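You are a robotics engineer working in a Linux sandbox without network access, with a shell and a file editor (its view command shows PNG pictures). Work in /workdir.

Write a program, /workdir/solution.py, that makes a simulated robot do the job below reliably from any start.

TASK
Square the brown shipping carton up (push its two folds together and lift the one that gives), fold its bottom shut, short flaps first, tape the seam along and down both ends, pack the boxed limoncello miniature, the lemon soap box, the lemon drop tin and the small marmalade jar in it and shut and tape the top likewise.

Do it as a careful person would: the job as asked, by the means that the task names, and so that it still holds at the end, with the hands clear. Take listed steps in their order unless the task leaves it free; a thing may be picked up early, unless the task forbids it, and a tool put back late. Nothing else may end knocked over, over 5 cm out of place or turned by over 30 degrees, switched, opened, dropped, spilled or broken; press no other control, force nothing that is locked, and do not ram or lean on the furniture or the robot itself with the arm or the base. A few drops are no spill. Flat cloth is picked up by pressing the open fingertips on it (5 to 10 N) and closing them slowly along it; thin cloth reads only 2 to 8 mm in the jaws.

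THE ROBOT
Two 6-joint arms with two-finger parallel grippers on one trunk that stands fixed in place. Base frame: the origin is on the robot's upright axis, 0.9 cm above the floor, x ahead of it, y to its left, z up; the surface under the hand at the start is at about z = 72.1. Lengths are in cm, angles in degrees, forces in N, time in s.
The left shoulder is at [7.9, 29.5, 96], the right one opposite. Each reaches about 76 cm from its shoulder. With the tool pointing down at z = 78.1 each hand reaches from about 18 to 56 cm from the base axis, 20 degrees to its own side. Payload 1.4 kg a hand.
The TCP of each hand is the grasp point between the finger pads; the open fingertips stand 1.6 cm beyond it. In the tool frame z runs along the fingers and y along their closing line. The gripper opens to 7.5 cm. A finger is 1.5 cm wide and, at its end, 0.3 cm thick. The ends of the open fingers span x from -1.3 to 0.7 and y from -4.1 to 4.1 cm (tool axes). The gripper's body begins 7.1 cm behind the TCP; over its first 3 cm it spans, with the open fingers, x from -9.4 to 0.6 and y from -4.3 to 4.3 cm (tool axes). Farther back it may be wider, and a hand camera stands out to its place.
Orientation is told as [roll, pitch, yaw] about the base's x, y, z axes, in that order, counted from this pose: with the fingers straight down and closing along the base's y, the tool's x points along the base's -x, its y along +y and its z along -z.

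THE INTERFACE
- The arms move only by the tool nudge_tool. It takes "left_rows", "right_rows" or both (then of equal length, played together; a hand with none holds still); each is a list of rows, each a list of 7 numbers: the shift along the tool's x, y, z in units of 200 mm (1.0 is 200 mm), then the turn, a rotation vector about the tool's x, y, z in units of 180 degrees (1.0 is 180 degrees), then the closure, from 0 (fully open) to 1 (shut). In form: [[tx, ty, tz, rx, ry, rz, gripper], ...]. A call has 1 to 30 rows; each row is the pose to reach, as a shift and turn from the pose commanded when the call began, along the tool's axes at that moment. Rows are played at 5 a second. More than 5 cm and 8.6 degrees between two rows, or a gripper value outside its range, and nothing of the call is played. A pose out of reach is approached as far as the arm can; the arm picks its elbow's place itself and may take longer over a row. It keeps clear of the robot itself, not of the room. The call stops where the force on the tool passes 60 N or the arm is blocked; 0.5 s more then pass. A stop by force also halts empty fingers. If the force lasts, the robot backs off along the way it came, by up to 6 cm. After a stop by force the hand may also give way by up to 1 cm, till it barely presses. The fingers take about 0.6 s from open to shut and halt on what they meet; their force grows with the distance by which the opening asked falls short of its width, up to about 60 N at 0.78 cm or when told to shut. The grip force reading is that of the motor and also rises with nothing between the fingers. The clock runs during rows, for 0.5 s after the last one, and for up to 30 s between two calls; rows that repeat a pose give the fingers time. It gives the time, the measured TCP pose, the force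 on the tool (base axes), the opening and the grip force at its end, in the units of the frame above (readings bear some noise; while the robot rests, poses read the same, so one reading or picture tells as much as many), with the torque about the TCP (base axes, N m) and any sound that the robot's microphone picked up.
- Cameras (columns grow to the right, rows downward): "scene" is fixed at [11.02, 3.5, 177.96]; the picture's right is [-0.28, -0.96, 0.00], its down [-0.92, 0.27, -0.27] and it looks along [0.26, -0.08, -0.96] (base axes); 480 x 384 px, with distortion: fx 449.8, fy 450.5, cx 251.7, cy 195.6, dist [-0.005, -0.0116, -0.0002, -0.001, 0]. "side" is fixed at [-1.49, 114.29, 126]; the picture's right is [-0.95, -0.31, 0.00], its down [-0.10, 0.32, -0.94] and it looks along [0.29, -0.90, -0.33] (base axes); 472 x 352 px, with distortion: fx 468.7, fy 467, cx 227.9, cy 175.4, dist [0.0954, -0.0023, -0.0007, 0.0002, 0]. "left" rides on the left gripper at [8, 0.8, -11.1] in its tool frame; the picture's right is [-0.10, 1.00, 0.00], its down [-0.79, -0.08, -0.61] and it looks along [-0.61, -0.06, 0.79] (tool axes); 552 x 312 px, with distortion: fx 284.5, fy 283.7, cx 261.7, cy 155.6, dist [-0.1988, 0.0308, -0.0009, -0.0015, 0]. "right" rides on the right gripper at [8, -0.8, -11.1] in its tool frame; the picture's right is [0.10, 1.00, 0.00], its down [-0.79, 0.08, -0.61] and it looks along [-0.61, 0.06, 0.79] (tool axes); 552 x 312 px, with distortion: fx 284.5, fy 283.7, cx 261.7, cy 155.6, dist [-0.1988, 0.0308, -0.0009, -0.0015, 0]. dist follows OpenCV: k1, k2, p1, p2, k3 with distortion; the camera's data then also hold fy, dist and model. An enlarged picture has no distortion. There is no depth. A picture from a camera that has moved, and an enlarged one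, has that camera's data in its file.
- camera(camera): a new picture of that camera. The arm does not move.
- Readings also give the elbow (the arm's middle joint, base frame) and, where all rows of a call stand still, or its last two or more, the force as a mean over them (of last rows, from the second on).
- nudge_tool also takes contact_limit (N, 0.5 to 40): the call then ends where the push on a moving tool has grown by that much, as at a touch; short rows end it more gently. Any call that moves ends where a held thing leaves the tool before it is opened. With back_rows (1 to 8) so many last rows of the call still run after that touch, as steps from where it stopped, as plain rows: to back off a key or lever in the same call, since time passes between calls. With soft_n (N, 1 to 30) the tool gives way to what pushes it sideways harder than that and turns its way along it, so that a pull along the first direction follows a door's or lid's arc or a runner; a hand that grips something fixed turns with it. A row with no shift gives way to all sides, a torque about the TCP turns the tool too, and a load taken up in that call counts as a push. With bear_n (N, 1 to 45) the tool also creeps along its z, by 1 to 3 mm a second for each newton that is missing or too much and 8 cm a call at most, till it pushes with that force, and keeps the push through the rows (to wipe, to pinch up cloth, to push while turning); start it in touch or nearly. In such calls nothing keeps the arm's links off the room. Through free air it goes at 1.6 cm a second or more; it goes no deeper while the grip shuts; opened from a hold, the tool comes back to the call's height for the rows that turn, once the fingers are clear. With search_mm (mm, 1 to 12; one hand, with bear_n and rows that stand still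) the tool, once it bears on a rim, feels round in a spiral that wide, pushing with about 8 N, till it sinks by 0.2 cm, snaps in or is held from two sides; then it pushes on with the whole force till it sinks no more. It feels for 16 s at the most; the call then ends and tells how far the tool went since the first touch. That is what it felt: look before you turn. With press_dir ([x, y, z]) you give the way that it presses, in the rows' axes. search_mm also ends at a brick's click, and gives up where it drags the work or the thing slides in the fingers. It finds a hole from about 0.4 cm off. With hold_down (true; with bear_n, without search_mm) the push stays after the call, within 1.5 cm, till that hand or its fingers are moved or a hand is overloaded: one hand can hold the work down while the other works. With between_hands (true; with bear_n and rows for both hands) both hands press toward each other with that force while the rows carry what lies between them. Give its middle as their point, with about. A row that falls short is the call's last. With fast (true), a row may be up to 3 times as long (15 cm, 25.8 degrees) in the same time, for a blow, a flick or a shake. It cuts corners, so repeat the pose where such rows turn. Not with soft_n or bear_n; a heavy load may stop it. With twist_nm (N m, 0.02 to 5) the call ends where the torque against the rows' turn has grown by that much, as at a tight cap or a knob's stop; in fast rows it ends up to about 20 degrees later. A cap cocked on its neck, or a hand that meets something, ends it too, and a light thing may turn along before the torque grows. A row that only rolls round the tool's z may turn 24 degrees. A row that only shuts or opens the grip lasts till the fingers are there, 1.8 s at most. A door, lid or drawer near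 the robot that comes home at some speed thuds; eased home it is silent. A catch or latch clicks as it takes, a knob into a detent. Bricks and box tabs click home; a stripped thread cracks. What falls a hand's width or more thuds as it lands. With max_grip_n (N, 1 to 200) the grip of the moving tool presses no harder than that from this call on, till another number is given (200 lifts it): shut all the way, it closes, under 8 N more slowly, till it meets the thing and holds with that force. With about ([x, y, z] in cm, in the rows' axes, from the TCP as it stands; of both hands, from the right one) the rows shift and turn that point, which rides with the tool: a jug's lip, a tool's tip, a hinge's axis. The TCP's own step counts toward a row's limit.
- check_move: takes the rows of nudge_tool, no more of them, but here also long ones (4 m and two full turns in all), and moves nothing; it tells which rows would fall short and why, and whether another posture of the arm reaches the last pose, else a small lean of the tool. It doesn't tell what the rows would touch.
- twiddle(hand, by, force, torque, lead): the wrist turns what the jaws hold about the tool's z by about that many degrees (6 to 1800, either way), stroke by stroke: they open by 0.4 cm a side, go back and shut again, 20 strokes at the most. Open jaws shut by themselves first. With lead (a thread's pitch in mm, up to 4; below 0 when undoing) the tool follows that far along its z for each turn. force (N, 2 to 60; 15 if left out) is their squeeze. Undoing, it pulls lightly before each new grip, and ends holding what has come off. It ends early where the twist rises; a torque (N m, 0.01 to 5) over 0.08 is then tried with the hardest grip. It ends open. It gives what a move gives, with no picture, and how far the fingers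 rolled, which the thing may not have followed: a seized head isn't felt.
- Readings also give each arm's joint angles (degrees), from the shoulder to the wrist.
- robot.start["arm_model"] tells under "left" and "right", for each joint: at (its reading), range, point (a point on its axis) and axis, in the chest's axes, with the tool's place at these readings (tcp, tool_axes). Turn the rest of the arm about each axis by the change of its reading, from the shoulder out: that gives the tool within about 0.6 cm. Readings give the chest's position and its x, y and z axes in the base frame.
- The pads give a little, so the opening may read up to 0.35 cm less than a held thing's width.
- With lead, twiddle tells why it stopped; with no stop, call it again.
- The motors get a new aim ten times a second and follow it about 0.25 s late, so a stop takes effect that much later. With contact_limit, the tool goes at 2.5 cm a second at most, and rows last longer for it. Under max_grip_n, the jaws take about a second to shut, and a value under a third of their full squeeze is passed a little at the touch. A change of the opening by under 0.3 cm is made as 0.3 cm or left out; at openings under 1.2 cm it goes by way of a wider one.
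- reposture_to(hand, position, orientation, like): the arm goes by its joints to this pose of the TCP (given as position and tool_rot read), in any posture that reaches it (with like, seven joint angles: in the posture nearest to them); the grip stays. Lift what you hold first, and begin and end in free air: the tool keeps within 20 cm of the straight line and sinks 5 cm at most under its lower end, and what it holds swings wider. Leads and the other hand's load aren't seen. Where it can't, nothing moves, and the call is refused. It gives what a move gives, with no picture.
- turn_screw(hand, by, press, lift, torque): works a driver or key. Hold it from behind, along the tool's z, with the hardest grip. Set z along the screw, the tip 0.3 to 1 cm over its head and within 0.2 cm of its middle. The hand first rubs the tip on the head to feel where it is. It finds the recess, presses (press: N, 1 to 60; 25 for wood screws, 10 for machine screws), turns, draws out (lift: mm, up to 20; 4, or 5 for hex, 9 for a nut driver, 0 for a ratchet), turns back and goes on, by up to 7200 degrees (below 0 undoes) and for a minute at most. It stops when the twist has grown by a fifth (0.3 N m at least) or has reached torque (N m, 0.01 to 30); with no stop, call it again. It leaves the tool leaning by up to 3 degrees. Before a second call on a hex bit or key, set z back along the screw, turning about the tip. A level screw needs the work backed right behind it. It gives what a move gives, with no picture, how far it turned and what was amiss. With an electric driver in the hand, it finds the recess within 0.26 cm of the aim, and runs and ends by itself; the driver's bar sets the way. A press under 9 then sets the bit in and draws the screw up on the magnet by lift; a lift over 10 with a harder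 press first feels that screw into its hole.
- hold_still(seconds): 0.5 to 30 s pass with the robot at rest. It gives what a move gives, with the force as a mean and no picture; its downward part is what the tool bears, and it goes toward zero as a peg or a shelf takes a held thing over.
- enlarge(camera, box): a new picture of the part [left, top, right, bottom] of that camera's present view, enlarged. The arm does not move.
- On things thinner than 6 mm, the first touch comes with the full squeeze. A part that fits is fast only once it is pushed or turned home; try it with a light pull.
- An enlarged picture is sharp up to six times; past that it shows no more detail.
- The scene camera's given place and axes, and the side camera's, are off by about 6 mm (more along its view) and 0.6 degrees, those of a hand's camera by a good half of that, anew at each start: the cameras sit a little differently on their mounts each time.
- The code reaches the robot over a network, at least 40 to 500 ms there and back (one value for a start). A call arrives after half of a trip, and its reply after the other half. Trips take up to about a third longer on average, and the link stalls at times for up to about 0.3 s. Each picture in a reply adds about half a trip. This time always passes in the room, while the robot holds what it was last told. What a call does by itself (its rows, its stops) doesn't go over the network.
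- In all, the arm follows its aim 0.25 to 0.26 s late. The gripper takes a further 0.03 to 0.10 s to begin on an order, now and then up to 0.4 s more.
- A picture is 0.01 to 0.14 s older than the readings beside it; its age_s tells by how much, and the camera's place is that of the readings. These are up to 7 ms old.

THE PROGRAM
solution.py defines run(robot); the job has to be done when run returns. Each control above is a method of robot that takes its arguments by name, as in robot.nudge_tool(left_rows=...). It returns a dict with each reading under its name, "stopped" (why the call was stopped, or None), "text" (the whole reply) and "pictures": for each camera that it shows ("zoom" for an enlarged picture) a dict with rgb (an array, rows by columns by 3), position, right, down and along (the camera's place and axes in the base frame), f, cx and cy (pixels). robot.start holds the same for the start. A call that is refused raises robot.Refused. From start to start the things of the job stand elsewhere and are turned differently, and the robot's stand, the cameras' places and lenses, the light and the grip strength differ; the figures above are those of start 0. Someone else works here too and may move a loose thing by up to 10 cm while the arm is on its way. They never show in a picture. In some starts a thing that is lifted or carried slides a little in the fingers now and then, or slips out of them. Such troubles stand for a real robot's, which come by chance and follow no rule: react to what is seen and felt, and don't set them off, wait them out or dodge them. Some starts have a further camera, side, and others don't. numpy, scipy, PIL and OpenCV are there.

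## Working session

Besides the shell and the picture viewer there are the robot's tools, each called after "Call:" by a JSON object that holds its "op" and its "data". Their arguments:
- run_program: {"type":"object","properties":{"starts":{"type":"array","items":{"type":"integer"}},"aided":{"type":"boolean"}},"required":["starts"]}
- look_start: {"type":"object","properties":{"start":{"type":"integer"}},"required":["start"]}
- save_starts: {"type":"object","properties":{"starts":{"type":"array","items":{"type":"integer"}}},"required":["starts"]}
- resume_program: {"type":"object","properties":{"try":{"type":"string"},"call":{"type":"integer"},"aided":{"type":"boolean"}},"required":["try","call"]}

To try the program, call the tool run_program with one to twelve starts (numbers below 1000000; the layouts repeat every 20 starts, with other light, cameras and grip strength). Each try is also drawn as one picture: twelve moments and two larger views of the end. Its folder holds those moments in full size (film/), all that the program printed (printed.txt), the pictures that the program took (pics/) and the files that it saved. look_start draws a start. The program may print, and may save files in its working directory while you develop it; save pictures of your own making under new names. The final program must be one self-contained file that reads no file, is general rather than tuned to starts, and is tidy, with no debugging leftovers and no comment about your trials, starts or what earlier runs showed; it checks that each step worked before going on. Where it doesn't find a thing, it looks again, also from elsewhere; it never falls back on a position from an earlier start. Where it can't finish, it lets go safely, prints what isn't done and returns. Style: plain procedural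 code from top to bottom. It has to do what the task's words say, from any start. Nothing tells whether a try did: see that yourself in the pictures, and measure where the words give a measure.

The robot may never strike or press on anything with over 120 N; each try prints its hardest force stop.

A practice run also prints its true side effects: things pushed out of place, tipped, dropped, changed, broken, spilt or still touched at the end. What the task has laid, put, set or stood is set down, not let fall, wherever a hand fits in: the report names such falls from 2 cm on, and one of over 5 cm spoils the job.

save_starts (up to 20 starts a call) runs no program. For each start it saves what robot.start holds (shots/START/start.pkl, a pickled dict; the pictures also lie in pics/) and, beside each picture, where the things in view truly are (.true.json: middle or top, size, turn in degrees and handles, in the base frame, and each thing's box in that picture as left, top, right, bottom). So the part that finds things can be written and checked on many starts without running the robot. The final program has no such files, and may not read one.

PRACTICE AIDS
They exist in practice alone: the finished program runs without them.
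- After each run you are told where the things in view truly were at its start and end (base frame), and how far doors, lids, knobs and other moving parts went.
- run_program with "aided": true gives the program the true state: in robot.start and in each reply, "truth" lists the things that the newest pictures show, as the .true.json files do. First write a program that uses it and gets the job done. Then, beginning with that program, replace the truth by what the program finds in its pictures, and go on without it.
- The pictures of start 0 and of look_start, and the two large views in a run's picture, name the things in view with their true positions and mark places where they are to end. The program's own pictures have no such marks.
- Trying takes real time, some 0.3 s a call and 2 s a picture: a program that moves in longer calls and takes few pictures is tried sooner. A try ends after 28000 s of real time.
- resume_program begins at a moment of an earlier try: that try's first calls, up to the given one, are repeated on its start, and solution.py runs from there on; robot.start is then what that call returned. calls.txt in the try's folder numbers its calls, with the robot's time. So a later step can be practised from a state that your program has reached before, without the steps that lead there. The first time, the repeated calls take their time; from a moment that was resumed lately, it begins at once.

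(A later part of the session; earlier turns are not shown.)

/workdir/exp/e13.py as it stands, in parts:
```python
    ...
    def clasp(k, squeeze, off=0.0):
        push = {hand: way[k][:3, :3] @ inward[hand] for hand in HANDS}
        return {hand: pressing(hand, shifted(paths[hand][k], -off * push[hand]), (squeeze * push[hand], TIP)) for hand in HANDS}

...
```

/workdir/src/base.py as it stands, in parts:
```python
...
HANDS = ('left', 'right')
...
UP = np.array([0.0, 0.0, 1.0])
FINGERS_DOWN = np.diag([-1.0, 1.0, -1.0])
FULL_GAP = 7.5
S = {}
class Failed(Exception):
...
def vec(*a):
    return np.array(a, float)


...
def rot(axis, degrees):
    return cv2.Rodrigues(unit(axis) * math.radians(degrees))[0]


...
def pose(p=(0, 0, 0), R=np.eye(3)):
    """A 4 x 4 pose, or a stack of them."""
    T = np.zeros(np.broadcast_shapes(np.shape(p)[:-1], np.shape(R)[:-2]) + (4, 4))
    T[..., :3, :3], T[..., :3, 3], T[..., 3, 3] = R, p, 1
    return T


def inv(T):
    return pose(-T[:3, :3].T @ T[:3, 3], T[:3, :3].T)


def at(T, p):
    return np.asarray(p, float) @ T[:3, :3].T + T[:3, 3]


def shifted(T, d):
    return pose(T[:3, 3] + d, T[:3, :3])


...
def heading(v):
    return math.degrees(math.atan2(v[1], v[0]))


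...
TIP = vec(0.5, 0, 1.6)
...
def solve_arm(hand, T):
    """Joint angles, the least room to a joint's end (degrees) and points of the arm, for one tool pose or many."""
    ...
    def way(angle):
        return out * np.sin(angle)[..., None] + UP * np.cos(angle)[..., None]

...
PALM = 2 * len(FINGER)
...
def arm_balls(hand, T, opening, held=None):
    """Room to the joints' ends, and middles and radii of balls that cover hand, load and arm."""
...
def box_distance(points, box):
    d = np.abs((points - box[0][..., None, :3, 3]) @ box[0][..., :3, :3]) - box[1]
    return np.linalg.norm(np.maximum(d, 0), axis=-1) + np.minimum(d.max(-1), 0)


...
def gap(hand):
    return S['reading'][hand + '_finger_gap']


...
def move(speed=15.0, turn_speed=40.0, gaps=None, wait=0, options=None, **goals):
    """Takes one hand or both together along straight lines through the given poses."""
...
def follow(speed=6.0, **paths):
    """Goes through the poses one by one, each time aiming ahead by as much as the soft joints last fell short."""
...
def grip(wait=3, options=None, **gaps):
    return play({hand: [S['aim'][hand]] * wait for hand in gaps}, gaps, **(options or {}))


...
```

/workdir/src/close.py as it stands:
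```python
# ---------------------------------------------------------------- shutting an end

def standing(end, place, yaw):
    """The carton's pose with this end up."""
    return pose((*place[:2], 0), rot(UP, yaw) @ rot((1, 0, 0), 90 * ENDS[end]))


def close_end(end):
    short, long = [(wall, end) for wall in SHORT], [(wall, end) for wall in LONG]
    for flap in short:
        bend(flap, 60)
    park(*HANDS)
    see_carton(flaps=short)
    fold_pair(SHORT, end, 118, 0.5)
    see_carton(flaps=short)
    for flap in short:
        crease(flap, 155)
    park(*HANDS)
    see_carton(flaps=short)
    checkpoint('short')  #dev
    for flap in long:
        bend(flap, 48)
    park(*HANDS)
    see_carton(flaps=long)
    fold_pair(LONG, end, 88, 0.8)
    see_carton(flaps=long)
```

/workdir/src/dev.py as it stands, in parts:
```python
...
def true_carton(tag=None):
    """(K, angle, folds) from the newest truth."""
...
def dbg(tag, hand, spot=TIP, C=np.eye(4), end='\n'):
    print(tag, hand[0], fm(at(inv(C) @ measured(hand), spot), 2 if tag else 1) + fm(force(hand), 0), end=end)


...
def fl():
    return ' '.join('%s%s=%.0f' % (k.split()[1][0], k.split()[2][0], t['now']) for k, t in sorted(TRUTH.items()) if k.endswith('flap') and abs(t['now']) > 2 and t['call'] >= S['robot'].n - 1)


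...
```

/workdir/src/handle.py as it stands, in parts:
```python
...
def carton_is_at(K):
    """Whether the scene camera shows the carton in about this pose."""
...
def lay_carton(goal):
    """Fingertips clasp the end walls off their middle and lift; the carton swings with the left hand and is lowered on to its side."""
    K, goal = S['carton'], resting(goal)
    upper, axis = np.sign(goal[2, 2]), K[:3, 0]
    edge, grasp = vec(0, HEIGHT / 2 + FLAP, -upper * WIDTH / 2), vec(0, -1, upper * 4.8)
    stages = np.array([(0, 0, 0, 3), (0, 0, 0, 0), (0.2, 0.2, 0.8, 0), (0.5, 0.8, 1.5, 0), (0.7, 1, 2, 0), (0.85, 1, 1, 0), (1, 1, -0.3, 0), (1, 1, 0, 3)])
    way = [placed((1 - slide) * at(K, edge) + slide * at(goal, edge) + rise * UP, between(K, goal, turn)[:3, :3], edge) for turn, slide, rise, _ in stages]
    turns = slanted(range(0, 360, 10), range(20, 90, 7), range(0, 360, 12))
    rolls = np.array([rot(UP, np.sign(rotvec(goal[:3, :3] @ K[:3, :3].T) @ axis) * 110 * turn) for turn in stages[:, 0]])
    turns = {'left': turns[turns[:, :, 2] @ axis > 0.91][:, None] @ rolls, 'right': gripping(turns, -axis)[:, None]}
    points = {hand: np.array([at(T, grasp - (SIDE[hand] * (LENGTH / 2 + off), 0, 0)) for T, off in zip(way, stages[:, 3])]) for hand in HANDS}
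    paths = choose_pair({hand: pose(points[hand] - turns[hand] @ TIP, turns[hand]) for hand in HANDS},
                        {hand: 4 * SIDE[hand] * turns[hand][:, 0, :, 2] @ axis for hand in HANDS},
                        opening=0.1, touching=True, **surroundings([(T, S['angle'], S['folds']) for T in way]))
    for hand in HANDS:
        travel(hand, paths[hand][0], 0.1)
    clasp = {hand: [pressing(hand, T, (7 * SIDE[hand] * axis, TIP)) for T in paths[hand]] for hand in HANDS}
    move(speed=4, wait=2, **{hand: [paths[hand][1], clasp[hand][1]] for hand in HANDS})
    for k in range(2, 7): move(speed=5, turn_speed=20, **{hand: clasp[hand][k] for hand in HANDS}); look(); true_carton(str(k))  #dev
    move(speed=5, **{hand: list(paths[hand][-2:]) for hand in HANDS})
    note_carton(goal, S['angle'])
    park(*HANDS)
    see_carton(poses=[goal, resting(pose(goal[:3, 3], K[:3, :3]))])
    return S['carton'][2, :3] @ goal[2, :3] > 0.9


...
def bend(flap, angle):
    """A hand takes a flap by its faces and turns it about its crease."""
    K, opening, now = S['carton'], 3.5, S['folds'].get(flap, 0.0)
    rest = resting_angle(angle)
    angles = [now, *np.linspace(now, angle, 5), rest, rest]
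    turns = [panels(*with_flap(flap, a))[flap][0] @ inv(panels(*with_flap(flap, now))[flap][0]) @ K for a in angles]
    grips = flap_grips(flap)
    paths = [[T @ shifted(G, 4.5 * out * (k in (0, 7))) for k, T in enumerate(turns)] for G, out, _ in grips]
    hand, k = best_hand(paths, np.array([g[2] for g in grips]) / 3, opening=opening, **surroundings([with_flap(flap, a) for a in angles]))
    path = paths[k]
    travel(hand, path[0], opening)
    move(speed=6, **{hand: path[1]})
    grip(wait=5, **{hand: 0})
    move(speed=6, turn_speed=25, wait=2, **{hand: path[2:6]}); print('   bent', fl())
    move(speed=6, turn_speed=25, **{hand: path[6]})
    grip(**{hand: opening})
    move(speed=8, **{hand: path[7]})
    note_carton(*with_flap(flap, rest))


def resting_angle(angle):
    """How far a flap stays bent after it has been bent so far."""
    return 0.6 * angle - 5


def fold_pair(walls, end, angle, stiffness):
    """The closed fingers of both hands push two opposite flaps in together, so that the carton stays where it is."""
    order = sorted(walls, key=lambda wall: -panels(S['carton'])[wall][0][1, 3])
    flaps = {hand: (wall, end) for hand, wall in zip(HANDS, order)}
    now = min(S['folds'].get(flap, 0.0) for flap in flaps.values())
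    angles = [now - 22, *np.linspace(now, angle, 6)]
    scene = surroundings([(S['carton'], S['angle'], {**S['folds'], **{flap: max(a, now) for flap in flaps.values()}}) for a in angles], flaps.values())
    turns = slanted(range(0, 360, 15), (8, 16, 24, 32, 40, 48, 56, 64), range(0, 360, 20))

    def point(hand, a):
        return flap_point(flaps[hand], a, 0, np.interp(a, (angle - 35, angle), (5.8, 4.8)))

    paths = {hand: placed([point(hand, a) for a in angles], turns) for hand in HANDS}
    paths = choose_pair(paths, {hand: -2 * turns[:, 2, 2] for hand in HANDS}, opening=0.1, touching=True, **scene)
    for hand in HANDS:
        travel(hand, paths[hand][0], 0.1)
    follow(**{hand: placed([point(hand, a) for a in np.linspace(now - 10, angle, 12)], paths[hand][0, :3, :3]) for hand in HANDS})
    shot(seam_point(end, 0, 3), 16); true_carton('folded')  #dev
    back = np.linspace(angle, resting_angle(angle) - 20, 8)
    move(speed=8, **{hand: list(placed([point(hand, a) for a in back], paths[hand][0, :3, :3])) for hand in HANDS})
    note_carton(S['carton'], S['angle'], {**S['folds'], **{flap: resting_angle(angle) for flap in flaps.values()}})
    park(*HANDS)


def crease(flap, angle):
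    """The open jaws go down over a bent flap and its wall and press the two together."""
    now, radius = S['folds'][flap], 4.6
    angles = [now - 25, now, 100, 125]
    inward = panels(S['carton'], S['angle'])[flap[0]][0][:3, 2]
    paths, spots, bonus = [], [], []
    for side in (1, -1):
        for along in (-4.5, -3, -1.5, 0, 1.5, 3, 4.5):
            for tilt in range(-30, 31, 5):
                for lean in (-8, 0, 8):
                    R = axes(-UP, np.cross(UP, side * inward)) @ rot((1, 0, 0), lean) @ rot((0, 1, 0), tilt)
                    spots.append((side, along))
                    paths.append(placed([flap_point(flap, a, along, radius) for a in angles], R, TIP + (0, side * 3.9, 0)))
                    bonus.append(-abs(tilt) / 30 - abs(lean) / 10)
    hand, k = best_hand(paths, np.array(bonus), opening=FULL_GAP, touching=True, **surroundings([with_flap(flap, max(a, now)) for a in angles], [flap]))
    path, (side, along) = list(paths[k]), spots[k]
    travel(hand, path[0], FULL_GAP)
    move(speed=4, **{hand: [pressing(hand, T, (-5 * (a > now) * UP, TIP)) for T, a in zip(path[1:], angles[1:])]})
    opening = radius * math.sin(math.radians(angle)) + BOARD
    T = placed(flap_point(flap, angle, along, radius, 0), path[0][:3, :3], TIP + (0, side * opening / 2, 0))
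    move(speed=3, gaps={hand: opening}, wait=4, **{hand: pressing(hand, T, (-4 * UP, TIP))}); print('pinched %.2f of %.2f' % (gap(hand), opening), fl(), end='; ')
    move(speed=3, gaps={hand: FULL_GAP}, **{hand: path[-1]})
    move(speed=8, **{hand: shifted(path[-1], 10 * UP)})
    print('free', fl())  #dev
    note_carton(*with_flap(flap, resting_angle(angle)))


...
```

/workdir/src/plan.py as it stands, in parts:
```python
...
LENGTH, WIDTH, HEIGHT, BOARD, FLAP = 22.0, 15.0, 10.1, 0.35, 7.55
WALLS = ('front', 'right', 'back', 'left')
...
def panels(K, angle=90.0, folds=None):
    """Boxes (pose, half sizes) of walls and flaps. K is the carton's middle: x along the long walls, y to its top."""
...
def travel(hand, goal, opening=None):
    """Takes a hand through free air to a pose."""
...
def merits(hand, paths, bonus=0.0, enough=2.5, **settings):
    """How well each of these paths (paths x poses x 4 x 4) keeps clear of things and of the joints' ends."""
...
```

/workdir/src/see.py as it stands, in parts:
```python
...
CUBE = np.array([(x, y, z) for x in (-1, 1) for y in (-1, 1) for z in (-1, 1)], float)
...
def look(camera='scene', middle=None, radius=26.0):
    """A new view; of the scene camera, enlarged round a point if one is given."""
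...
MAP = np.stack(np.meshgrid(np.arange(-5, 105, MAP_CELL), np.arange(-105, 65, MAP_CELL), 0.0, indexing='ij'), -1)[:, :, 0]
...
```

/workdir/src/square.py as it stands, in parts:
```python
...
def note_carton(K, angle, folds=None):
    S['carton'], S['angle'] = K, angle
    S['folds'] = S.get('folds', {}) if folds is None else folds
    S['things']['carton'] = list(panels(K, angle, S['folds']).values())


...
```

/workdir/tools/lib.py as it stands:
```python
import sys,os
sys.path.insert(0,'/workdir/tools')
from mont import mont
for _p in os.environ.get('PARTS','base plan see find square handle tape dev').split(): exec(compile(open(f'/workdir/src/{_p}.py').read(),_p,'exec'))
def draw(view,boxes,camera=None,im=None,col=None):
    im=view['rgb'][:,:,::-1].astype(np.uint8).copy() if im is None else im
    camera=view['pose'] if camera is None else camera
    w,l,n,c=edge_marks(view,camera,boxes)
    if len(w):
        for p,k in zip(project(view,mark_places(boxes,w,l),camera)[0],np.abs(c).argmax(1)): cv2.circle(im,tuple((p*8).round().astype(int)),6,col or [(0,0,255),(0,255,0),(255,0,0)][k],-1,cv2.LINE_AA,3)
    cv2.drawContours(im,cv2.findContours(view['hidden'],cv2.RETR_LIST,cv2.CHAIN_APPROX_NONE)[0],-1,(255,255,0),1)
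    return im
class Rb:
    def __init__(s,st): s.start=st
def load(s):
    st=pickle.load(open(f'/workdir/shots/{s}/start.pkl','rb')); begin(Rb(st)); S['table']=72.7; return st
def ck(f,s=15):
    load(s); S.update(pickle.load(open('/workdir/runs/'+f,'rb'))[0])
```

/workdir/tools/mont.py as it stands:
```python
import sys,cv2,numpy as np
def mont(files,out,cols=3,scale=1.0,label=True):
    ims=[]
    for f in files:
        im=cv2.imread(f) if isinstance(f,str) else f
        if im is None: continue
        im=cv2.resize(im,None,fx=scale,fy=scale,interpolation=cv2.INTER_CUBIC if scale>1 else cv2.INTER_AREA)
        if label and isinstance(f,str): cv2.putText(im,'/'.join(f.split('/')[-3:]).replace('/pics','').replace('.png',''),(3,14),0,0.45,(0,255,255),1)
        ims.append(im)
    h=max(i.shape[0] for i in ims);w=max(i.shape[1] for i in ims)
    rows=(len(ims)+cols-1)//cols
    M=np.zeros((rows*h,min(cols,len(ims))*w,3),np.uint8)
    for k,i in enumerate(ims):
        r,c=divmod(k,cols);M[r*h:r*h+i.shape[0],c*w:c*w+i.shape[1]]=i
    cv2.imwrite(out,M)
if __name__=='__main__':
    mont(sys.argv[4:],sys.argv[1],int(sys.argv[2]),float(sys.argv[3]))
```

View /workdir/view/a.png

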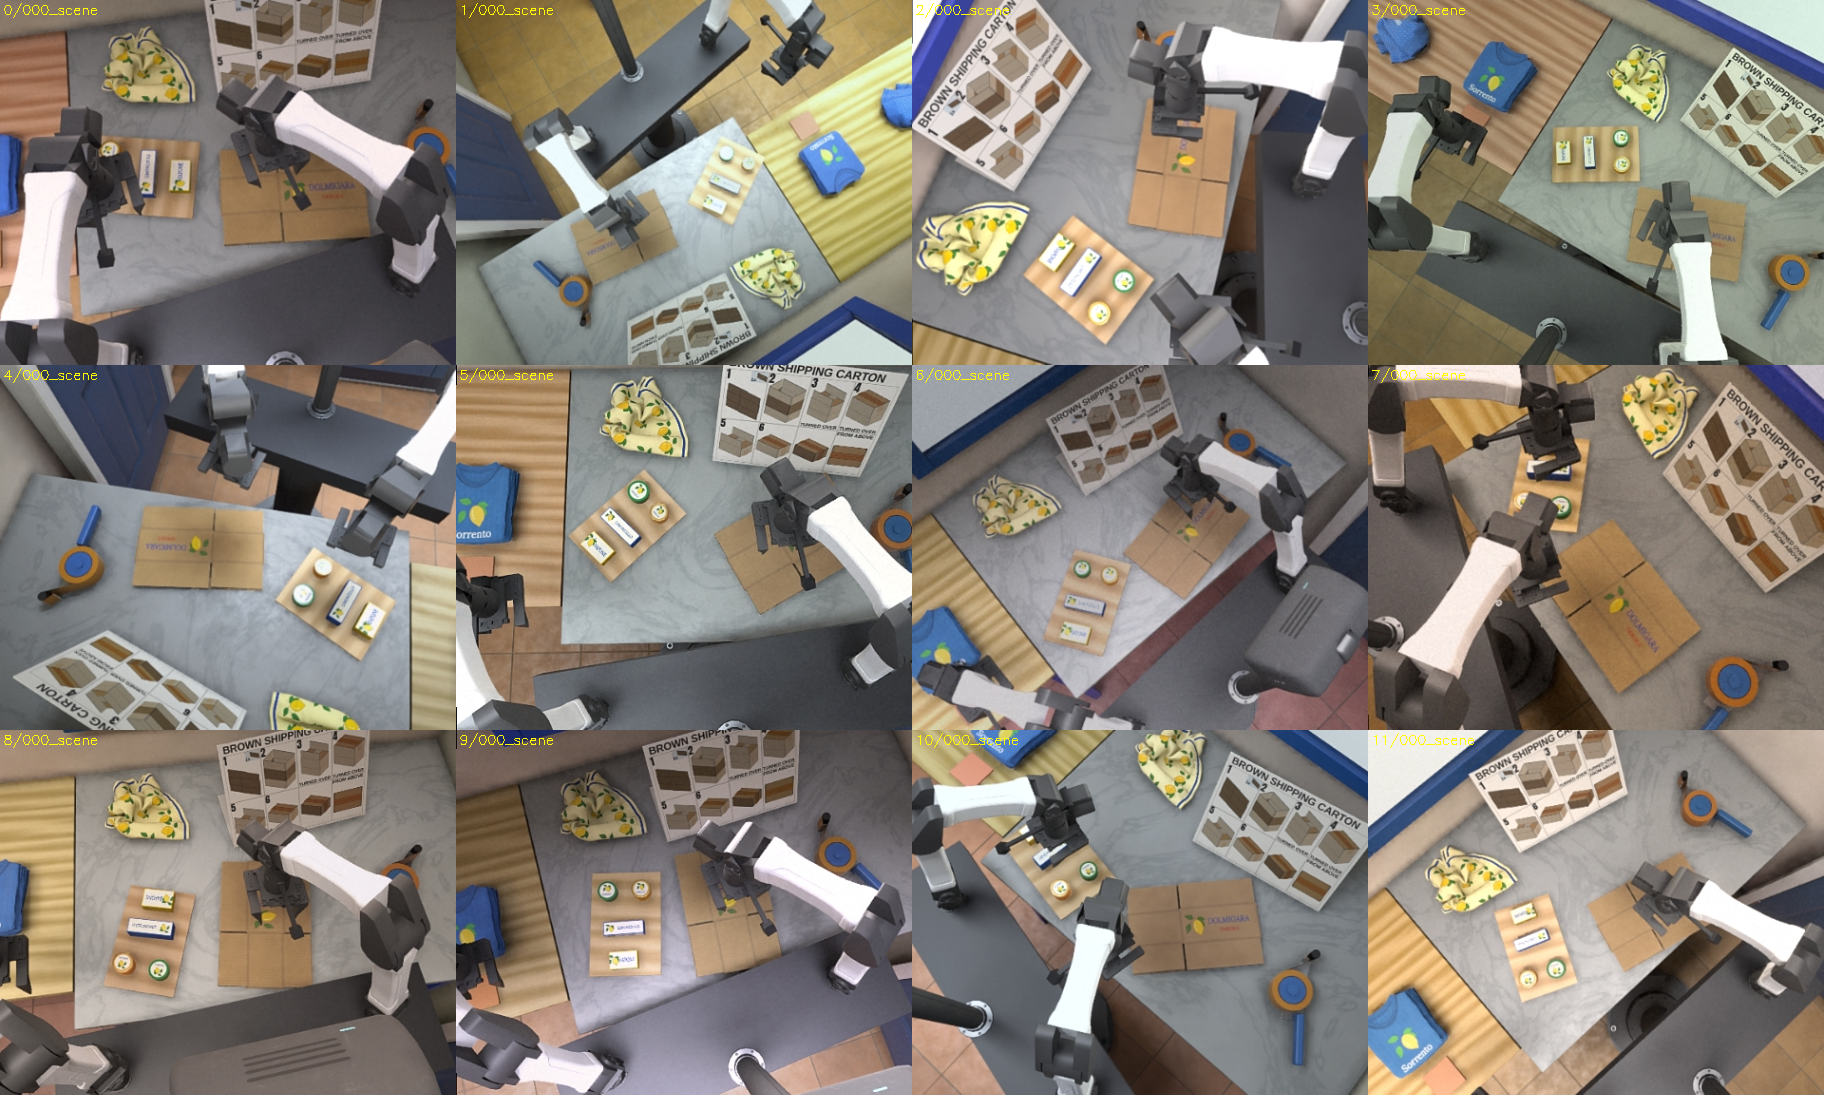

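View /workdir/runs/061_start15/pics/401_zoom.png

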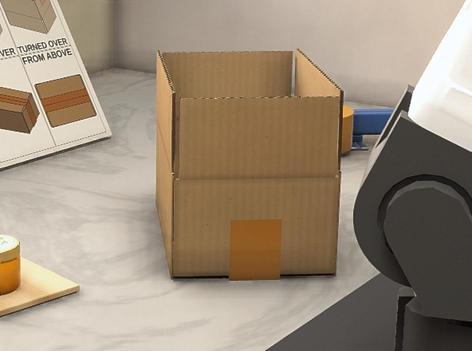

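```bash
cd /workdir && cat > src/pack.py <<'E'
# ---------------------------------------------------------------- packing

GOODS = {'soap box': vec(8.1, 5.1, 3.0), 'limoncello': vec(11.7, 3.8, 3.8), 'jar': vec(5.2, 5.2, 4.1), 'tin': vec(5.6, 5.6, 2.9)}
BERTHS = {'soap box': (-5.7, 3.2, 0), 'limoncello': (-3.2, -3.7, 0), 'jar': (1.6, 2.6, 0), 'tin': (-5.0, 2.9, 3.0)}
SLANTS = np.array([(pitch, tilt) for pitch in range(-54, 37, 6) for tilt in range(-15, 16, 5)], float)
GOODS_GRIP = 12


def note_good(name, G):
    """G is the middle of the thing's underside, x along it."""
    S['goods'][name] = G
    S['things'][name] = [(shifted(G, GOODS[name][2] / 2 * UP), GOODS[name] / 2)]


def berth(name):
    """Where in the carton a thing is to lie; the end under the right flap stays free, so that this flap can be creased."""
    along, across, level = BERTHS[name]
    K = S['carton']
    return pose(at(K, (along, BOARD + level - HEIGHT / 2, across)), rot(UP, heading(K[:3, 0])))


def holds(hand, name, places, slants, rises, opening):
    """For each of these poses of a thing and each slant of the fingers: the merit of the best hold on it, and its tool pose."""
    length, width, height = GOODS[name]
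    yaws = np.array([rot(UP, yaw) for yaw in range(0, 360, 15 if length == width else 180)])
    R = FINGERS_DOWN @ Rotation.from_euler('yx', slants, degrees=True).as_matrix()
    tip = max(0.6, height - 2.8) + np.abs(R[:, 2, 1]) * 3.2
    grips = pose(np.outer(tip, UP) - R @ TIP + (R @ vec(0.5, 0, 1.1)) * vec(1, 1, 0), R)
    T = np.array(places)[:, None, None] @ pose(R=yaws) @ grips[:, None]
    paths = pose(T[..., None, :3, 3] + np.outer(rises, UP), T[..., None, :3, :3])
    boxes = [box for key, thing in S['things'].items() if key != name for box in thing]
    merit = merits(hand, paths.reshape(-1, len(rises), 4, 4), enough=1.5, opening=opening, boxes=boxes, touching=True, partner=False)
    merit = merit.reshape(T.shape[:3]) - (np.abs(slants[:, 1]) / 20 + np.abs(slants[:, 0] - 15) / 200)[:, None]
    return merit.max(2), np.take_along_axis(T, merit.argmax(2)[..., None, None, None], 2)[:, :, 0]
E
cat > /tmp/t1.py <<'E'
import os; os.environ['PARTS']='base plan see find square handle tape close pack dev'
exec(open('/workdir/tools/lib.py').read())
ck('061_start15/ck_flipped.pkl'); TR=pickle.load(open('/workdir/runs/061_start15/ck_flipped.pkl','rb'))[1]
print({k:v for k,v in TR['carton left top flap'].items()}); print(list(S['things']), S['folds'], S['table'], S['carton'][:3,3])
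print((FINGERS_DOWN @ Rotation.from_euler('yx', [20,0], degrees=True).as_matrix())[:,0])
f0=dict(S['folds'])
for f in ({},{'left':-30,'right':-30},{'left':-30,'right':-30,'front':-30},dict.fromkeys(WALLS,-20),dict.fromkeys(WALLS,-30),dict.fromkeys(WALLS,-45)):
    note_carton(S['carton'],90,{**f0,**{(w,'top'):a for w,a in f.items()}}); print(f)
    for n in GOODS:
      for s in (1,-1):
        b=BERTHS[n]; BERTHS[n]=(b[0],b[1]*s,b[2])
        m,T=holds('right',n,[berth(n)],SLANTS,(0,4,9,18),GOODS[n][1]+1); k=m[0].argmax(); BERTHS[n]=b
        print('  ',n,s,'%.1f'%m[0,k],SLANTS[k],(m[0]>m[0,k]-.4).sum(),'roll %.0f'%solve_arm('right',T[0,k])[0][5],end=';')
      print()
E
python /tmp/t1.py
```

```text
{'name': 'brown shipping carton left top flap', 'centre': [39.1, -6.2, 85.7], 'handles': [[39.1, -6.2, 88.7]], 'moves': 'turns', 'axis': [0.75, 0.67, 0.0], 'pivot': [39.1, -6.2, 81.9], 'now': -0.0, 'shut_open': [90.0, 0.0], 'call': 340}
['boxed limoncello miniature', 'lemon soap box', 'lemon drop tin', 'small marmalade jar', 'terracotta tile', 'folded blue t-shirt', 'carton', 'leaflet', 'gun'] {('left', 'bottom'): np.float64(83.10242432272213), ('right', 'bottom'): np.float64(80.45845478045149), ('front', 'bottom'): 90, ('back', 'bottom'): 90} 71.33533664191259 [ 46.29 -14.06  77.46]
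[-0.94  0.    0.34]
{}
   soap box 1 -3.3 [6. 5.] 4 roll 70;   soap box -1 -2.4 [-30.  15.] 1 roll -111;
   limoncello 1 -2.1 [-12.  10.] 2 roll -104;   limoncello -1 -3.5 [-6.  5.] 4 roll 71;
   jar 1 -0.9 [-6.  5.] 1 roll 65;   jar -1 0.1 [12. 15.] 1 roll -101;
   tin 1 -0.1 [-24.   0.] 2 roll -13;   tin -1 0.7 [18.  0.] 2 roll 97;
{'left': -30, 'right': -30}
   soap box 1 -3.1 [-6.  5.] 2 roll 75;   soap box -1 -2.4 [-30.  15.] 3 roll -111;
   limoncello 1 0.1 [-18.  15.] 1 roll -107;   limoncello -1 -2.5 [0. 5.] 3 roll 69;
   jar 1 -0.9 [-6.  5.] 2 roll 65;   jar -1 0.9 [ 0. 15.] 5 roll -105;
   tin 1 -0.1 [-24.   0.] 3 roll -13;   tin -1 1.1 [ 12. -15.] 6 roll 83;
{'left': -30, 'right': -30, 'front': -30}
   soap box 1 -2.8 [-24.  10.] 2 roll 82;   soap box -1 -0.1 [ 12. -15.] 1 roll 68;
   limoncello 1 0.3 [  6. -15.] 3 roll 68;   limoncello -1 -2.5 [0. 5.] 4 roll 69;
   jar 1 0.6 [12. -5.] 4 roll -86;   jar -1 0.9 [ 0. 15.] 6 roll -105;
   tin 1 -0.1 [-24.   0.] 4 roll -13;   tin -1 1.2 [ 24. -10.] 10 roll 78;
{'front': -20, 'right': -20, 'back': -20, 'left': -20}
   soap box 1 -3.2 [-12.   5.] 1 roll 77;   soap box -1 -0.6 [-30.  15.] 1 roll -111;
   limoncello 1 0.1 [ 12. -15.] 2 roll 65;   limoncello -1 -2.7 [6. 5.] 1 roll 67;
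   jar 1 0.6 [6. 0.] 4 roll -74;   jar -1 0.7 [ 6. 15.] 5 roll -103;
   tin 1 0.4 [-12.  10.] 1 roll 33;   tin -1 1.2 [ 24. -10.] 6 roll 78;
{'front': -30, 'right': -30, 'back': -30, 'left': -30}
   soap box 1 -2.8 [-24.  10.] 2 roll 82;   soap box -1 -0.1 [ 12. -15.] 1 roll 68;
   limoncello 1 0.3 [  6. -15.] 3 roll 68;   limoncello -1 -2.5 [0. 5.] 4 roll 69;
   jar 1 0.9 [6. 0.] 4 roll -74;   jar -1 0.9 [ 0. 15.] 6 roll -105;
   tin 1 0.5 [0. 0.] 4 roll 42;   tin -1 1.2 [ 24. -10.] 12 roll 78;
{'front': -45, 'right': -45, 'back': -45, 'left': -45}
   soap box 1 -2.9 [-30.  10.] 3 roll 84;   soap box -1 0.2 [  6. -15.] 2 roll 71;
   limoncello 1 0.6 [  0. -15.] 3 roll 70;   limoncello -1 -2.5 [0. 5.] 2 roll 69;
   jar 1 0.9 [6. 0.] 5 roll -74;   jar -1 1.0 [-12. -15.] 4 roll 68;
   tin 1 0.8 [-6.  5.] 6 roll 31;   tin -1 1.2 [ 24. -10.] 19 roll 78;
```

```bash
cd /workdir && cat >> src/dev.py <<'E'


def limit(hand, T, opening, boxes):
    _, m, r = arm_balls(hand, T, opening)
    d = {k: box_distance(m, b) - r for k, b in boxes.items()}
    return ' '.join('%s:%d=%.1f' % (k if isinstance(k, str) else k[0] + k[1][0].upper(), d[k].argmin() - PALM, d[k].min()) for k in sorted(d, key=lambda k: d[k].min())[:3])
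E
cat > /tmp/t1.py <<'E'
import os; os.environ['PARTS']='base plan see find square handle tape close pack dev'
exec(open('/workdir/tools/lib.py').read())
ck('061_start15/ck_flipped.pkl')
f0={(w,'bottom'):90 for w in WALLS}
for f in ({},{'left':-30,'right':-30},{'left':-35,'front':-35},dict.fromkeys(WALLS,-20),dict.fromkeys(WALLS,-35)):
    note_carton(S['carton'],90,{**f0,**{(w,'top'):a for w,a in f.items()}}); print(f)
    P=panels(S['carton'],90,S['folds']); P={k:v for k,v in P.items() if k[1]!='bottom'}; S['things']['carton']=list(P.values())
    for n in GOODS:
      for s in (1,-1):
        b=BERTHS[n]; BERTHS[n]=(b[0],b[1]*s,b[2])
        m,T=holds('right',n,[berth(n)],SLANTS,(0,4,9,18),GOODS[n][1]+1); k=m[0].argmax(); BERTHS[n]=b
        print('  ',n[:4],s,'%.1f'%m[0,k],SLANTS[k],'roll %.0f'%solve_arm('right',T[0,k])[0][5],limit('right',T[0,k],GOODS[n][1]+1,P),end=';')
      print()
E
python /tmp/t1.py
```

```text
{}
   soap 1 -3.3 [6. 5.] roll 70 back:-1=-0.4 leftT:14=-0.2 frontT:27=-0.0;   soap -1 -2.4 [-30.  15.] roll -111 frontT:27=0.0 leftT:-2=0.3 right:15=0.5;
   limo 1 -2.1 [-12.  10.] roll -104 leftT:-2=-0.0 frontT:27=0.0 left:-2=0.3;   limo -1 -3.5 [-6.  5.] roll 71 leftT:14=-0.4 back:-7=-0.2 backT:-3=-0.1;
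   jar 1 -0.9 [-6.  5.] roll 65 back:-7=0.2 backT:-7=0.2 leftT:15=0.3;   jar -1 0.1 [12. 15.] roll -101 frontT:27=0.7 front:-1=1.0 leftT:11=1.0;
   tin 1 -0.1 [-24.   0.] roll -13 backT:12=0.3 leftT:-8=0.5 left:-16=1.1;   tin -1 0.7 [18.  0.] roll 97 back:-1=0.6 frontT:27=0.8 front:-16=1.0;
{'left': -30, 'right': -30}
   soap 1 -3.1 [-6.  5.] roll 75 back:-7=-0.3 leftT:15=-0.3 backT:-1=-0.2;   soap -1 -2.4 [-30.  15.] roll -111 frontT:27=0.0 right:15=0.5 rightT:15=0.5;
   limo 1 0.1 [-18.  15.] roll -107 front:-31=0.9 frontT:27=0.9 rightT:15=0.9;   limo -1 -2.5 [0. 5.] roll 69 back:-7=-0.2 leftT:15=-0.1 backT:-1=-0.1;
   jar 1 -0.9 [-6.  5.] roll 65 back:-7=0.2 backT:-7=0.2 frontT:27=0.4;   jar -1 0.9 [ 0. 15.] roll -105 front:-31=1.3 frontT:-3=1.5 rightT:15=1.6;
   tin 1 -0.1 [-24.   0.] roll -13 backT:12=0.3 leftT:-8=1.1 left:-16=1.1;   tin -1 1.1 [ 12. -15.] roll 83 front:-32=0.8 frontT:-16=1.3 back:-1=1.6;
{'left': -35, 'front': -35}
   soap 1 -3.2 [-18.   5.] roll 79 leftT:13=-0.4 back:-7=-0.3 backT:-5=-0.2;   soap -1 -0.1 [ 12. -15.] roll 68 front:-2=0.5 frontT:-8=0.9 leftT:15=1.2;
   limo 1 0.3 [  6. -15.] roll 68 front:-2=0.9 frontT:-2=1.0 leftT:15=1.9;   limo -1 -2.4 [-36.  10.] roll 83 leftT:13=-0.1 back:-7=0.3 backT:0=0.5;
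   jar 1 0.6 [12. -5.] roll -86 back:-8=0.8 backT:-8=0.9 rightT:15=1.0;   jar -1 0.7 [-12. -15.] roll 68 leftT:15=1.2 front:-32=1.3 rightT:-1=1.6;
   tin 1 -0.1 [-24.   0.] roll -13 backT:12=0.3 left:-16=1.1 leftT:-8=1.1;   tin -1 1.1 [ 18. -10.] roll 81 front:-32=0.8 frontT:-16=1.0 back:-1=1.9;
{'front': -20, 'right': -20, 'back': -20, 'left': -20}
   soap 1 -3.2 [-12.   5.] roll 77 back:-7=-0.3 backT:-3=-0.2 leftT:13=-0.1;   soap -1 -0.6 [-30.  15.] roll -111 right:15=0.5 rightT:15=0.5 front:-31=0.7;
   limo 1 0.1 [ 12. -15.] roll 65 front:-2=0.6 frontT:-6=0.9 leftT:15=2.0;   limo -1 -2.7 [6. 5.] roll 67 back:-1=-0.2 backT:6=-0.1 leftT:15=0.5;
   jar 1 0.6 [6. 0.] roll -74 frontT:27=0.5 back:-8=0.8 front:-1=1.0;   jar -1 0.7 [ 6. 15.] roll -103 front:-1=1.3 frontT:-1=1.3 rightT:15=2.2;
   tin 1 0.4 [-12.  10.] roll 33 leftT:-8=0.8 left:-8=1.0 backT:-15=1.1;   tin -1 1.2 [ 24. -10.] roll 78 front:-32=0.8 frontT:-16=1.1 back:-1=2.0;
{'front': -35, 'right': -35, 'back': -35, 'left': -35}
   soap 1 -3.2 [-18.   5.] roll 79 leftT:13=-0.4 back:-7=-0.3 backT:-5=-0.2;   soap -1 -0.1 [ 12. -15.] roll 68 front:-2=0.5 frontT:-8=0.9 leftT:15=1.2;
   limo 1 0.3 [  6. -15.] roll 68 front:-2=0.9 frontT:-2=1.0 leftT:15=1.9;   limo -1 -2.4 [-36.  10.] roll 83 leftT:13=-0.1 back:-7=0.3 backT:0=0.5;
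   jar 1 0.9 [6. 0.] roll -74 back:-8=0.8 front:-1=1.0 backT:-8=1.1;   jar -1 0.9 [ 0. 15.] roll -105 front:-31=1.3 frontT:-3=1.6 rightT:15=2.0;
   tin 1 0.5 [0. 0.] roll 29 backT:15=0.6 frontT:-2=1.0 back:-15=1.1;   tin -1 1.2 [ 24. -10.] roll 78 front:-32=0.8 frontT:-16=1.1 back:-1=2.0;
```

```bash
cd /workdir && sed -i "s/^BERTHS = .*/BERTHS = {'limoncello': (-2.6, -4.0, 0), 'soap box': (-5.5, 1.3, 0), 'jar': (1.9, 1.3, 0), 'tin': (-5.0, 1.0, 3.0)}/; s/range(-15, 16, 5)\], float/range(-20, 21, 5)], float/" src/pack.py && sed -i 's/for s in (1,-1)/for s in (1,)/; s/for f in (.*):/for f in ({},{"left":-35,"front":-35},{"left":-35,"front":-35,"right":-35},dict.fromkeys(WALLS,-20),dict.fromkeys(WALLS,-35)):/' /tmp/t1.py && python /tmp/t1.py
```

```text
{}
   soap 1 -1.3 [-30.   5.] roll -112 backT:-2=0.1 right:15=0.3 back:-4=0.3;
   limo 1 -1.4 [ 12. -20.] roll 64 rightT:27=0.2 leftT:15=0.3 frontT:27=0.4;
   jar 1 0.3 [-6.  0.] roll 65 rightT:-1=0.4 right:-1=0.5 leftT:15=0.6;
   tin 1 0.4 [18. -5.] roll 63 backT:-7=0.5 back:-5=0.6 rightT:27=0.9;
{'left': -35, 'front': -35}
   soap 1 1.1 [12.  0.] roll 67 back:-7=1.0 leftT:15=1.3 backT:0=1.6;
   limo 1 0.4 [  6. -20.] roll 67 front:-32=0.6 frontT:-2=1.2 leftT:15=2.3;
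   jar 1 1.1 [12.  0.] roll -86 rightT:15=1.0 front:-1=1.2 left:8=1.3;
   tin 1 0.6 [-18.   0.] roll -89 leftT:-2=0.7 backT:-8=0.8 back:-8=1.2;
{'left': -35, 'front': -35, 'right': -35}
   soap 1 1.1 [12.  0.] roll 67 back:-7=1.0 leftT:15=1.3 backT:0=1.6;
   limo 1 0.4 [  6. -20.] roll 67 front:-32=0.6 frontT:-2=1.2 leftT:15=2.3;
   jar 1 1.5 [6. 0.] roll -88 back:-8=1.4 front:-1=1.4 backT:-8=1.6;
   tin 1 0.6 [-18.   0.] roll -89 leftT:-2=0.7 backT:-8=0.8 back:-8=1.2;
{'front': -20, 'right': -20, 'back': -20, 'left': -20}
   soap 1 1.0 [18.  0.] roll 65 back:-7=1.0 leftT:15=1.3 frontT:27=1.5;
   limo 1 0.2 [  6. -20.] roll 67 front:-32=0.6 leftT:15=0.9 frontT:-2=1.1;
   jar 1 1.1 [12.  0.] roll -102 back:-8=0.9 backT:-8=1.3 leftT:11=1.6;
   tin 1 0.6 [-24.   0.] roll -92 leftT:-2=0.7 backT:-8=0.9 back:-8=1.0;
{'front': -35, 'right': -35, 'back': -35, 'left': -35}
   soap 1 1.1 [12.  0.] roll 67 back:-7=1.0 leftT:15=1.3 backT:0=1.6;
   limo 1 0.4 [  6. -20.] roll 67 front:-32=0.6 frontT:-2=1.2 leftT:15=2.3;
   jar 1 1.5 [6. 0.] roll -88 back:-8=1.4 front:-1=1.4 backT:-8=1.6;
   tin 1 1.0 [-24.   0.] roll 32 leftT:-8=0.8 backT:14=0.9 left:-8=0.9;
```

```bash
cd /workdir && cat >> src/pack.py <<'E'


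def best_transfer(hand, name, places, bonus=0.0):
    """The best way for a hand to take a thing to one of these places: merit, the place, and the tool poses at both ends."""
    takes, starts = holds(hand, name, [S['goods'][name]], SLANTS, (0, 3, 7), FULL_GAP)
    able = np.argsort(-takes[0])[:6 if len(places) > 1 else None]
    puts, ends = holds(hand, name, places, SLANTS[able], (0, 4, 9), GOODS[name][1] + 1)
    merit = np.minimum(takes[:, able], puts) + 0.2 * (takes[:, able] + puts) + np.reshape(bonus, (-1, 1))
    i, k = np.unravel_index(merit.argmax(), merit.shape)
    return merit[i, k], places[i], starts[0, able[k]], ends[i, k]


def staging_places(name):
    """Free places on the bench for a thing, and how well the right hand could pack it from each."""
    spots = MAP[::8, ::8].reshape(-1, 3) + S['table'] * UP
    spots = spots[np.abs(np.linalg.norm(spots[:, :2] - (6, -30), axis=1) - 39) < 14]
    spots = spots[np.linalg.norm(spots[:, :2] - (6, 30), axis=1) < 64]
    length, width, _ = GOODS[name]
    places = np.array([pose(spot, rot(UP, yaw)) for spot in spots for yaw in range(0, 1 if length == width else 180, 20)])
    corners = places[:, None, :3, 3] + (CUBE[::2] * (length / 2, width / 2, 0)) @ np.swapaxes(places[:, :3, :3], 1, 2)
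    free = bench_margin(corners) - 1.5
    for box in (box for key, thing in S['things'].items() if key != name for box in thing):
        free = np.minimum(free, box_distance(corners, box))
    places, free = places[free.min(1) > 1], free.min(1)[free.min(1) > 1]
    slants = SLANTS[np.argsort(-holds('right', name, [berth(name)], SLANTS, (0, 4, 9), width + 1)[0][0])[:4]]
    return places, holds('right', name, places, slants * (1, 0), (0, 7), FULL_GAP)[0].max(1) + 0.1 * np.minimum(free, 4)


def transfer(hand, name, place, start, end):
    """Takes a thing up and sets it down elsewhere; tells whether it was in the fingers all the way."""
    width = GOODS[name][1]
    follow(**{hand: [shifted(start, rise * UP) for rise in (6, 3.5, 0, 0)]})
    grip(wait=7, options={'max_grip_n': GOODS_GRIP}, **{hand: 0})
    print('   grip %.2f' % gap(hand), S['reading'][hand + '_finger_force'], end=' '); dbg('at', hand, TIP, S['goods'][name])  #dev
    G = S['goods'][name]
    del S['things'][name]
    reach = (GOODS[name][0] - width) / 2
    S['held'][hand] = np.array([(*at(inv(start) @ G, (x, 0, GOODS[name][2] / 2)), 0.6 * width) for x in (-reach, 0, reach)])
    move(speed=8, **{hand: shifted(start, 7 * UP)})
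    inside = box_distance(place[:3, 3], (S['carton'], vec(LENGTH, HEIGHT, WIDTH) / 2)) < 1
    rises = (19, 14, 10, 7, 4.5, 2, 0.6, -0.1) if inside else (6, 2, 0.6, -0.1)
    travel(hand, shifted(end, rises[0] * UP))
    follow(**{hand: [shifted(end, rise * UP) for rise in rises]})
    print('   gap %.2f' % gap(hand), end=' '); dbg('at', hand, TIP, place)  #dev
    grip(options={'max_grip_n': 200}, **{hand: min(gap(hand) + 1.2, FULL_GAP)})
    S['held'][hand] = None
    move(speed=8, **{hand: shifted(end, rises[0] * UP)})
    note_good(name, place)
E
python - <<'E'
import re
s=open('/workdir/src/handle.py').read()
s=s.replace("""    for k in range(2, 7): move(speed=5, turn_speed=20, **{hand: clasp[hand][k] for hand in HANDS}); look(); true_carton(str(k))  #dev
""","""    for k in range(2, 7):
        move(speed=5, turn_speed=20, **{hand: clasp[hand][k] for hand in HANDS})
""")
s=s.replace("    return 0.6 * angle - 5\n","    return 0.6 * angle - 5 * np.sign(angle)\n")
s=s.replace("**{hand: path[2:6]}); print('   bent', fl())\n","**{hand: path[2:6]})\n    print('   bent', fl())  #dev\n")
s=s.replace("(-4 * UP, TIP))}); print('pinched %.2f of %.2f' % (gap(hand), opening), fl(), end='; ')\n","(-4 * UP, TIP))})\n    print('   pinched %.2f of %.2f' % (gap(hand), opening), fl(), end='; ')  #dev\n")
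s=s.replace("def fold_pair(walls, end, angle, stiffness)","def fold_pair(walls, end, angle)")
s=re.sub(r"def carton_is_at.*?\n\n\n","",s,flags=re.S)
open('/workdir/src/handle.py','w').write(s)
s=open('/workdir/src/close.py').read().replace(', 118, 0.5',', 118').replace(', 88, 0.8',', 88'); open('/workdir/src/close.py','w').write(s)
E
python - <<'E'
import pickle
TR=pickle.load(open('/workdir/runs/061_start15/ck_flipped.pkl','rb'))
print(TR[0]['things']['leaflet'], [k for k in TR[1]])
E
```

```text
[(array([[  1.,   0.,   0.,  95.],
       [  0.,   1.,   0., -20.],
       [  0.,   0.,   1.,  86.],
       [  0.,   0.,   0.,   1.]]), array([20., 50., 14.]))] ['carton', 'boxed limoncello miniature', 'carton inside', 'lemon soap box', 'lemon drop tin', 'small marmalade jar', 'carton front bottom flap', 'carton right bottom flap', 'carton left bottom flap', 'carton back bottom flap', 'blue tape gun', 'carton right wall', 'carton right top flap', 'carton front top flap', 'carton back wall', 'carton left wall', 'carton back top flap', 'terracotta tile', 'carton left top flap', 'folded blue t-shirt', 'order board', 'carton leaflet']
```

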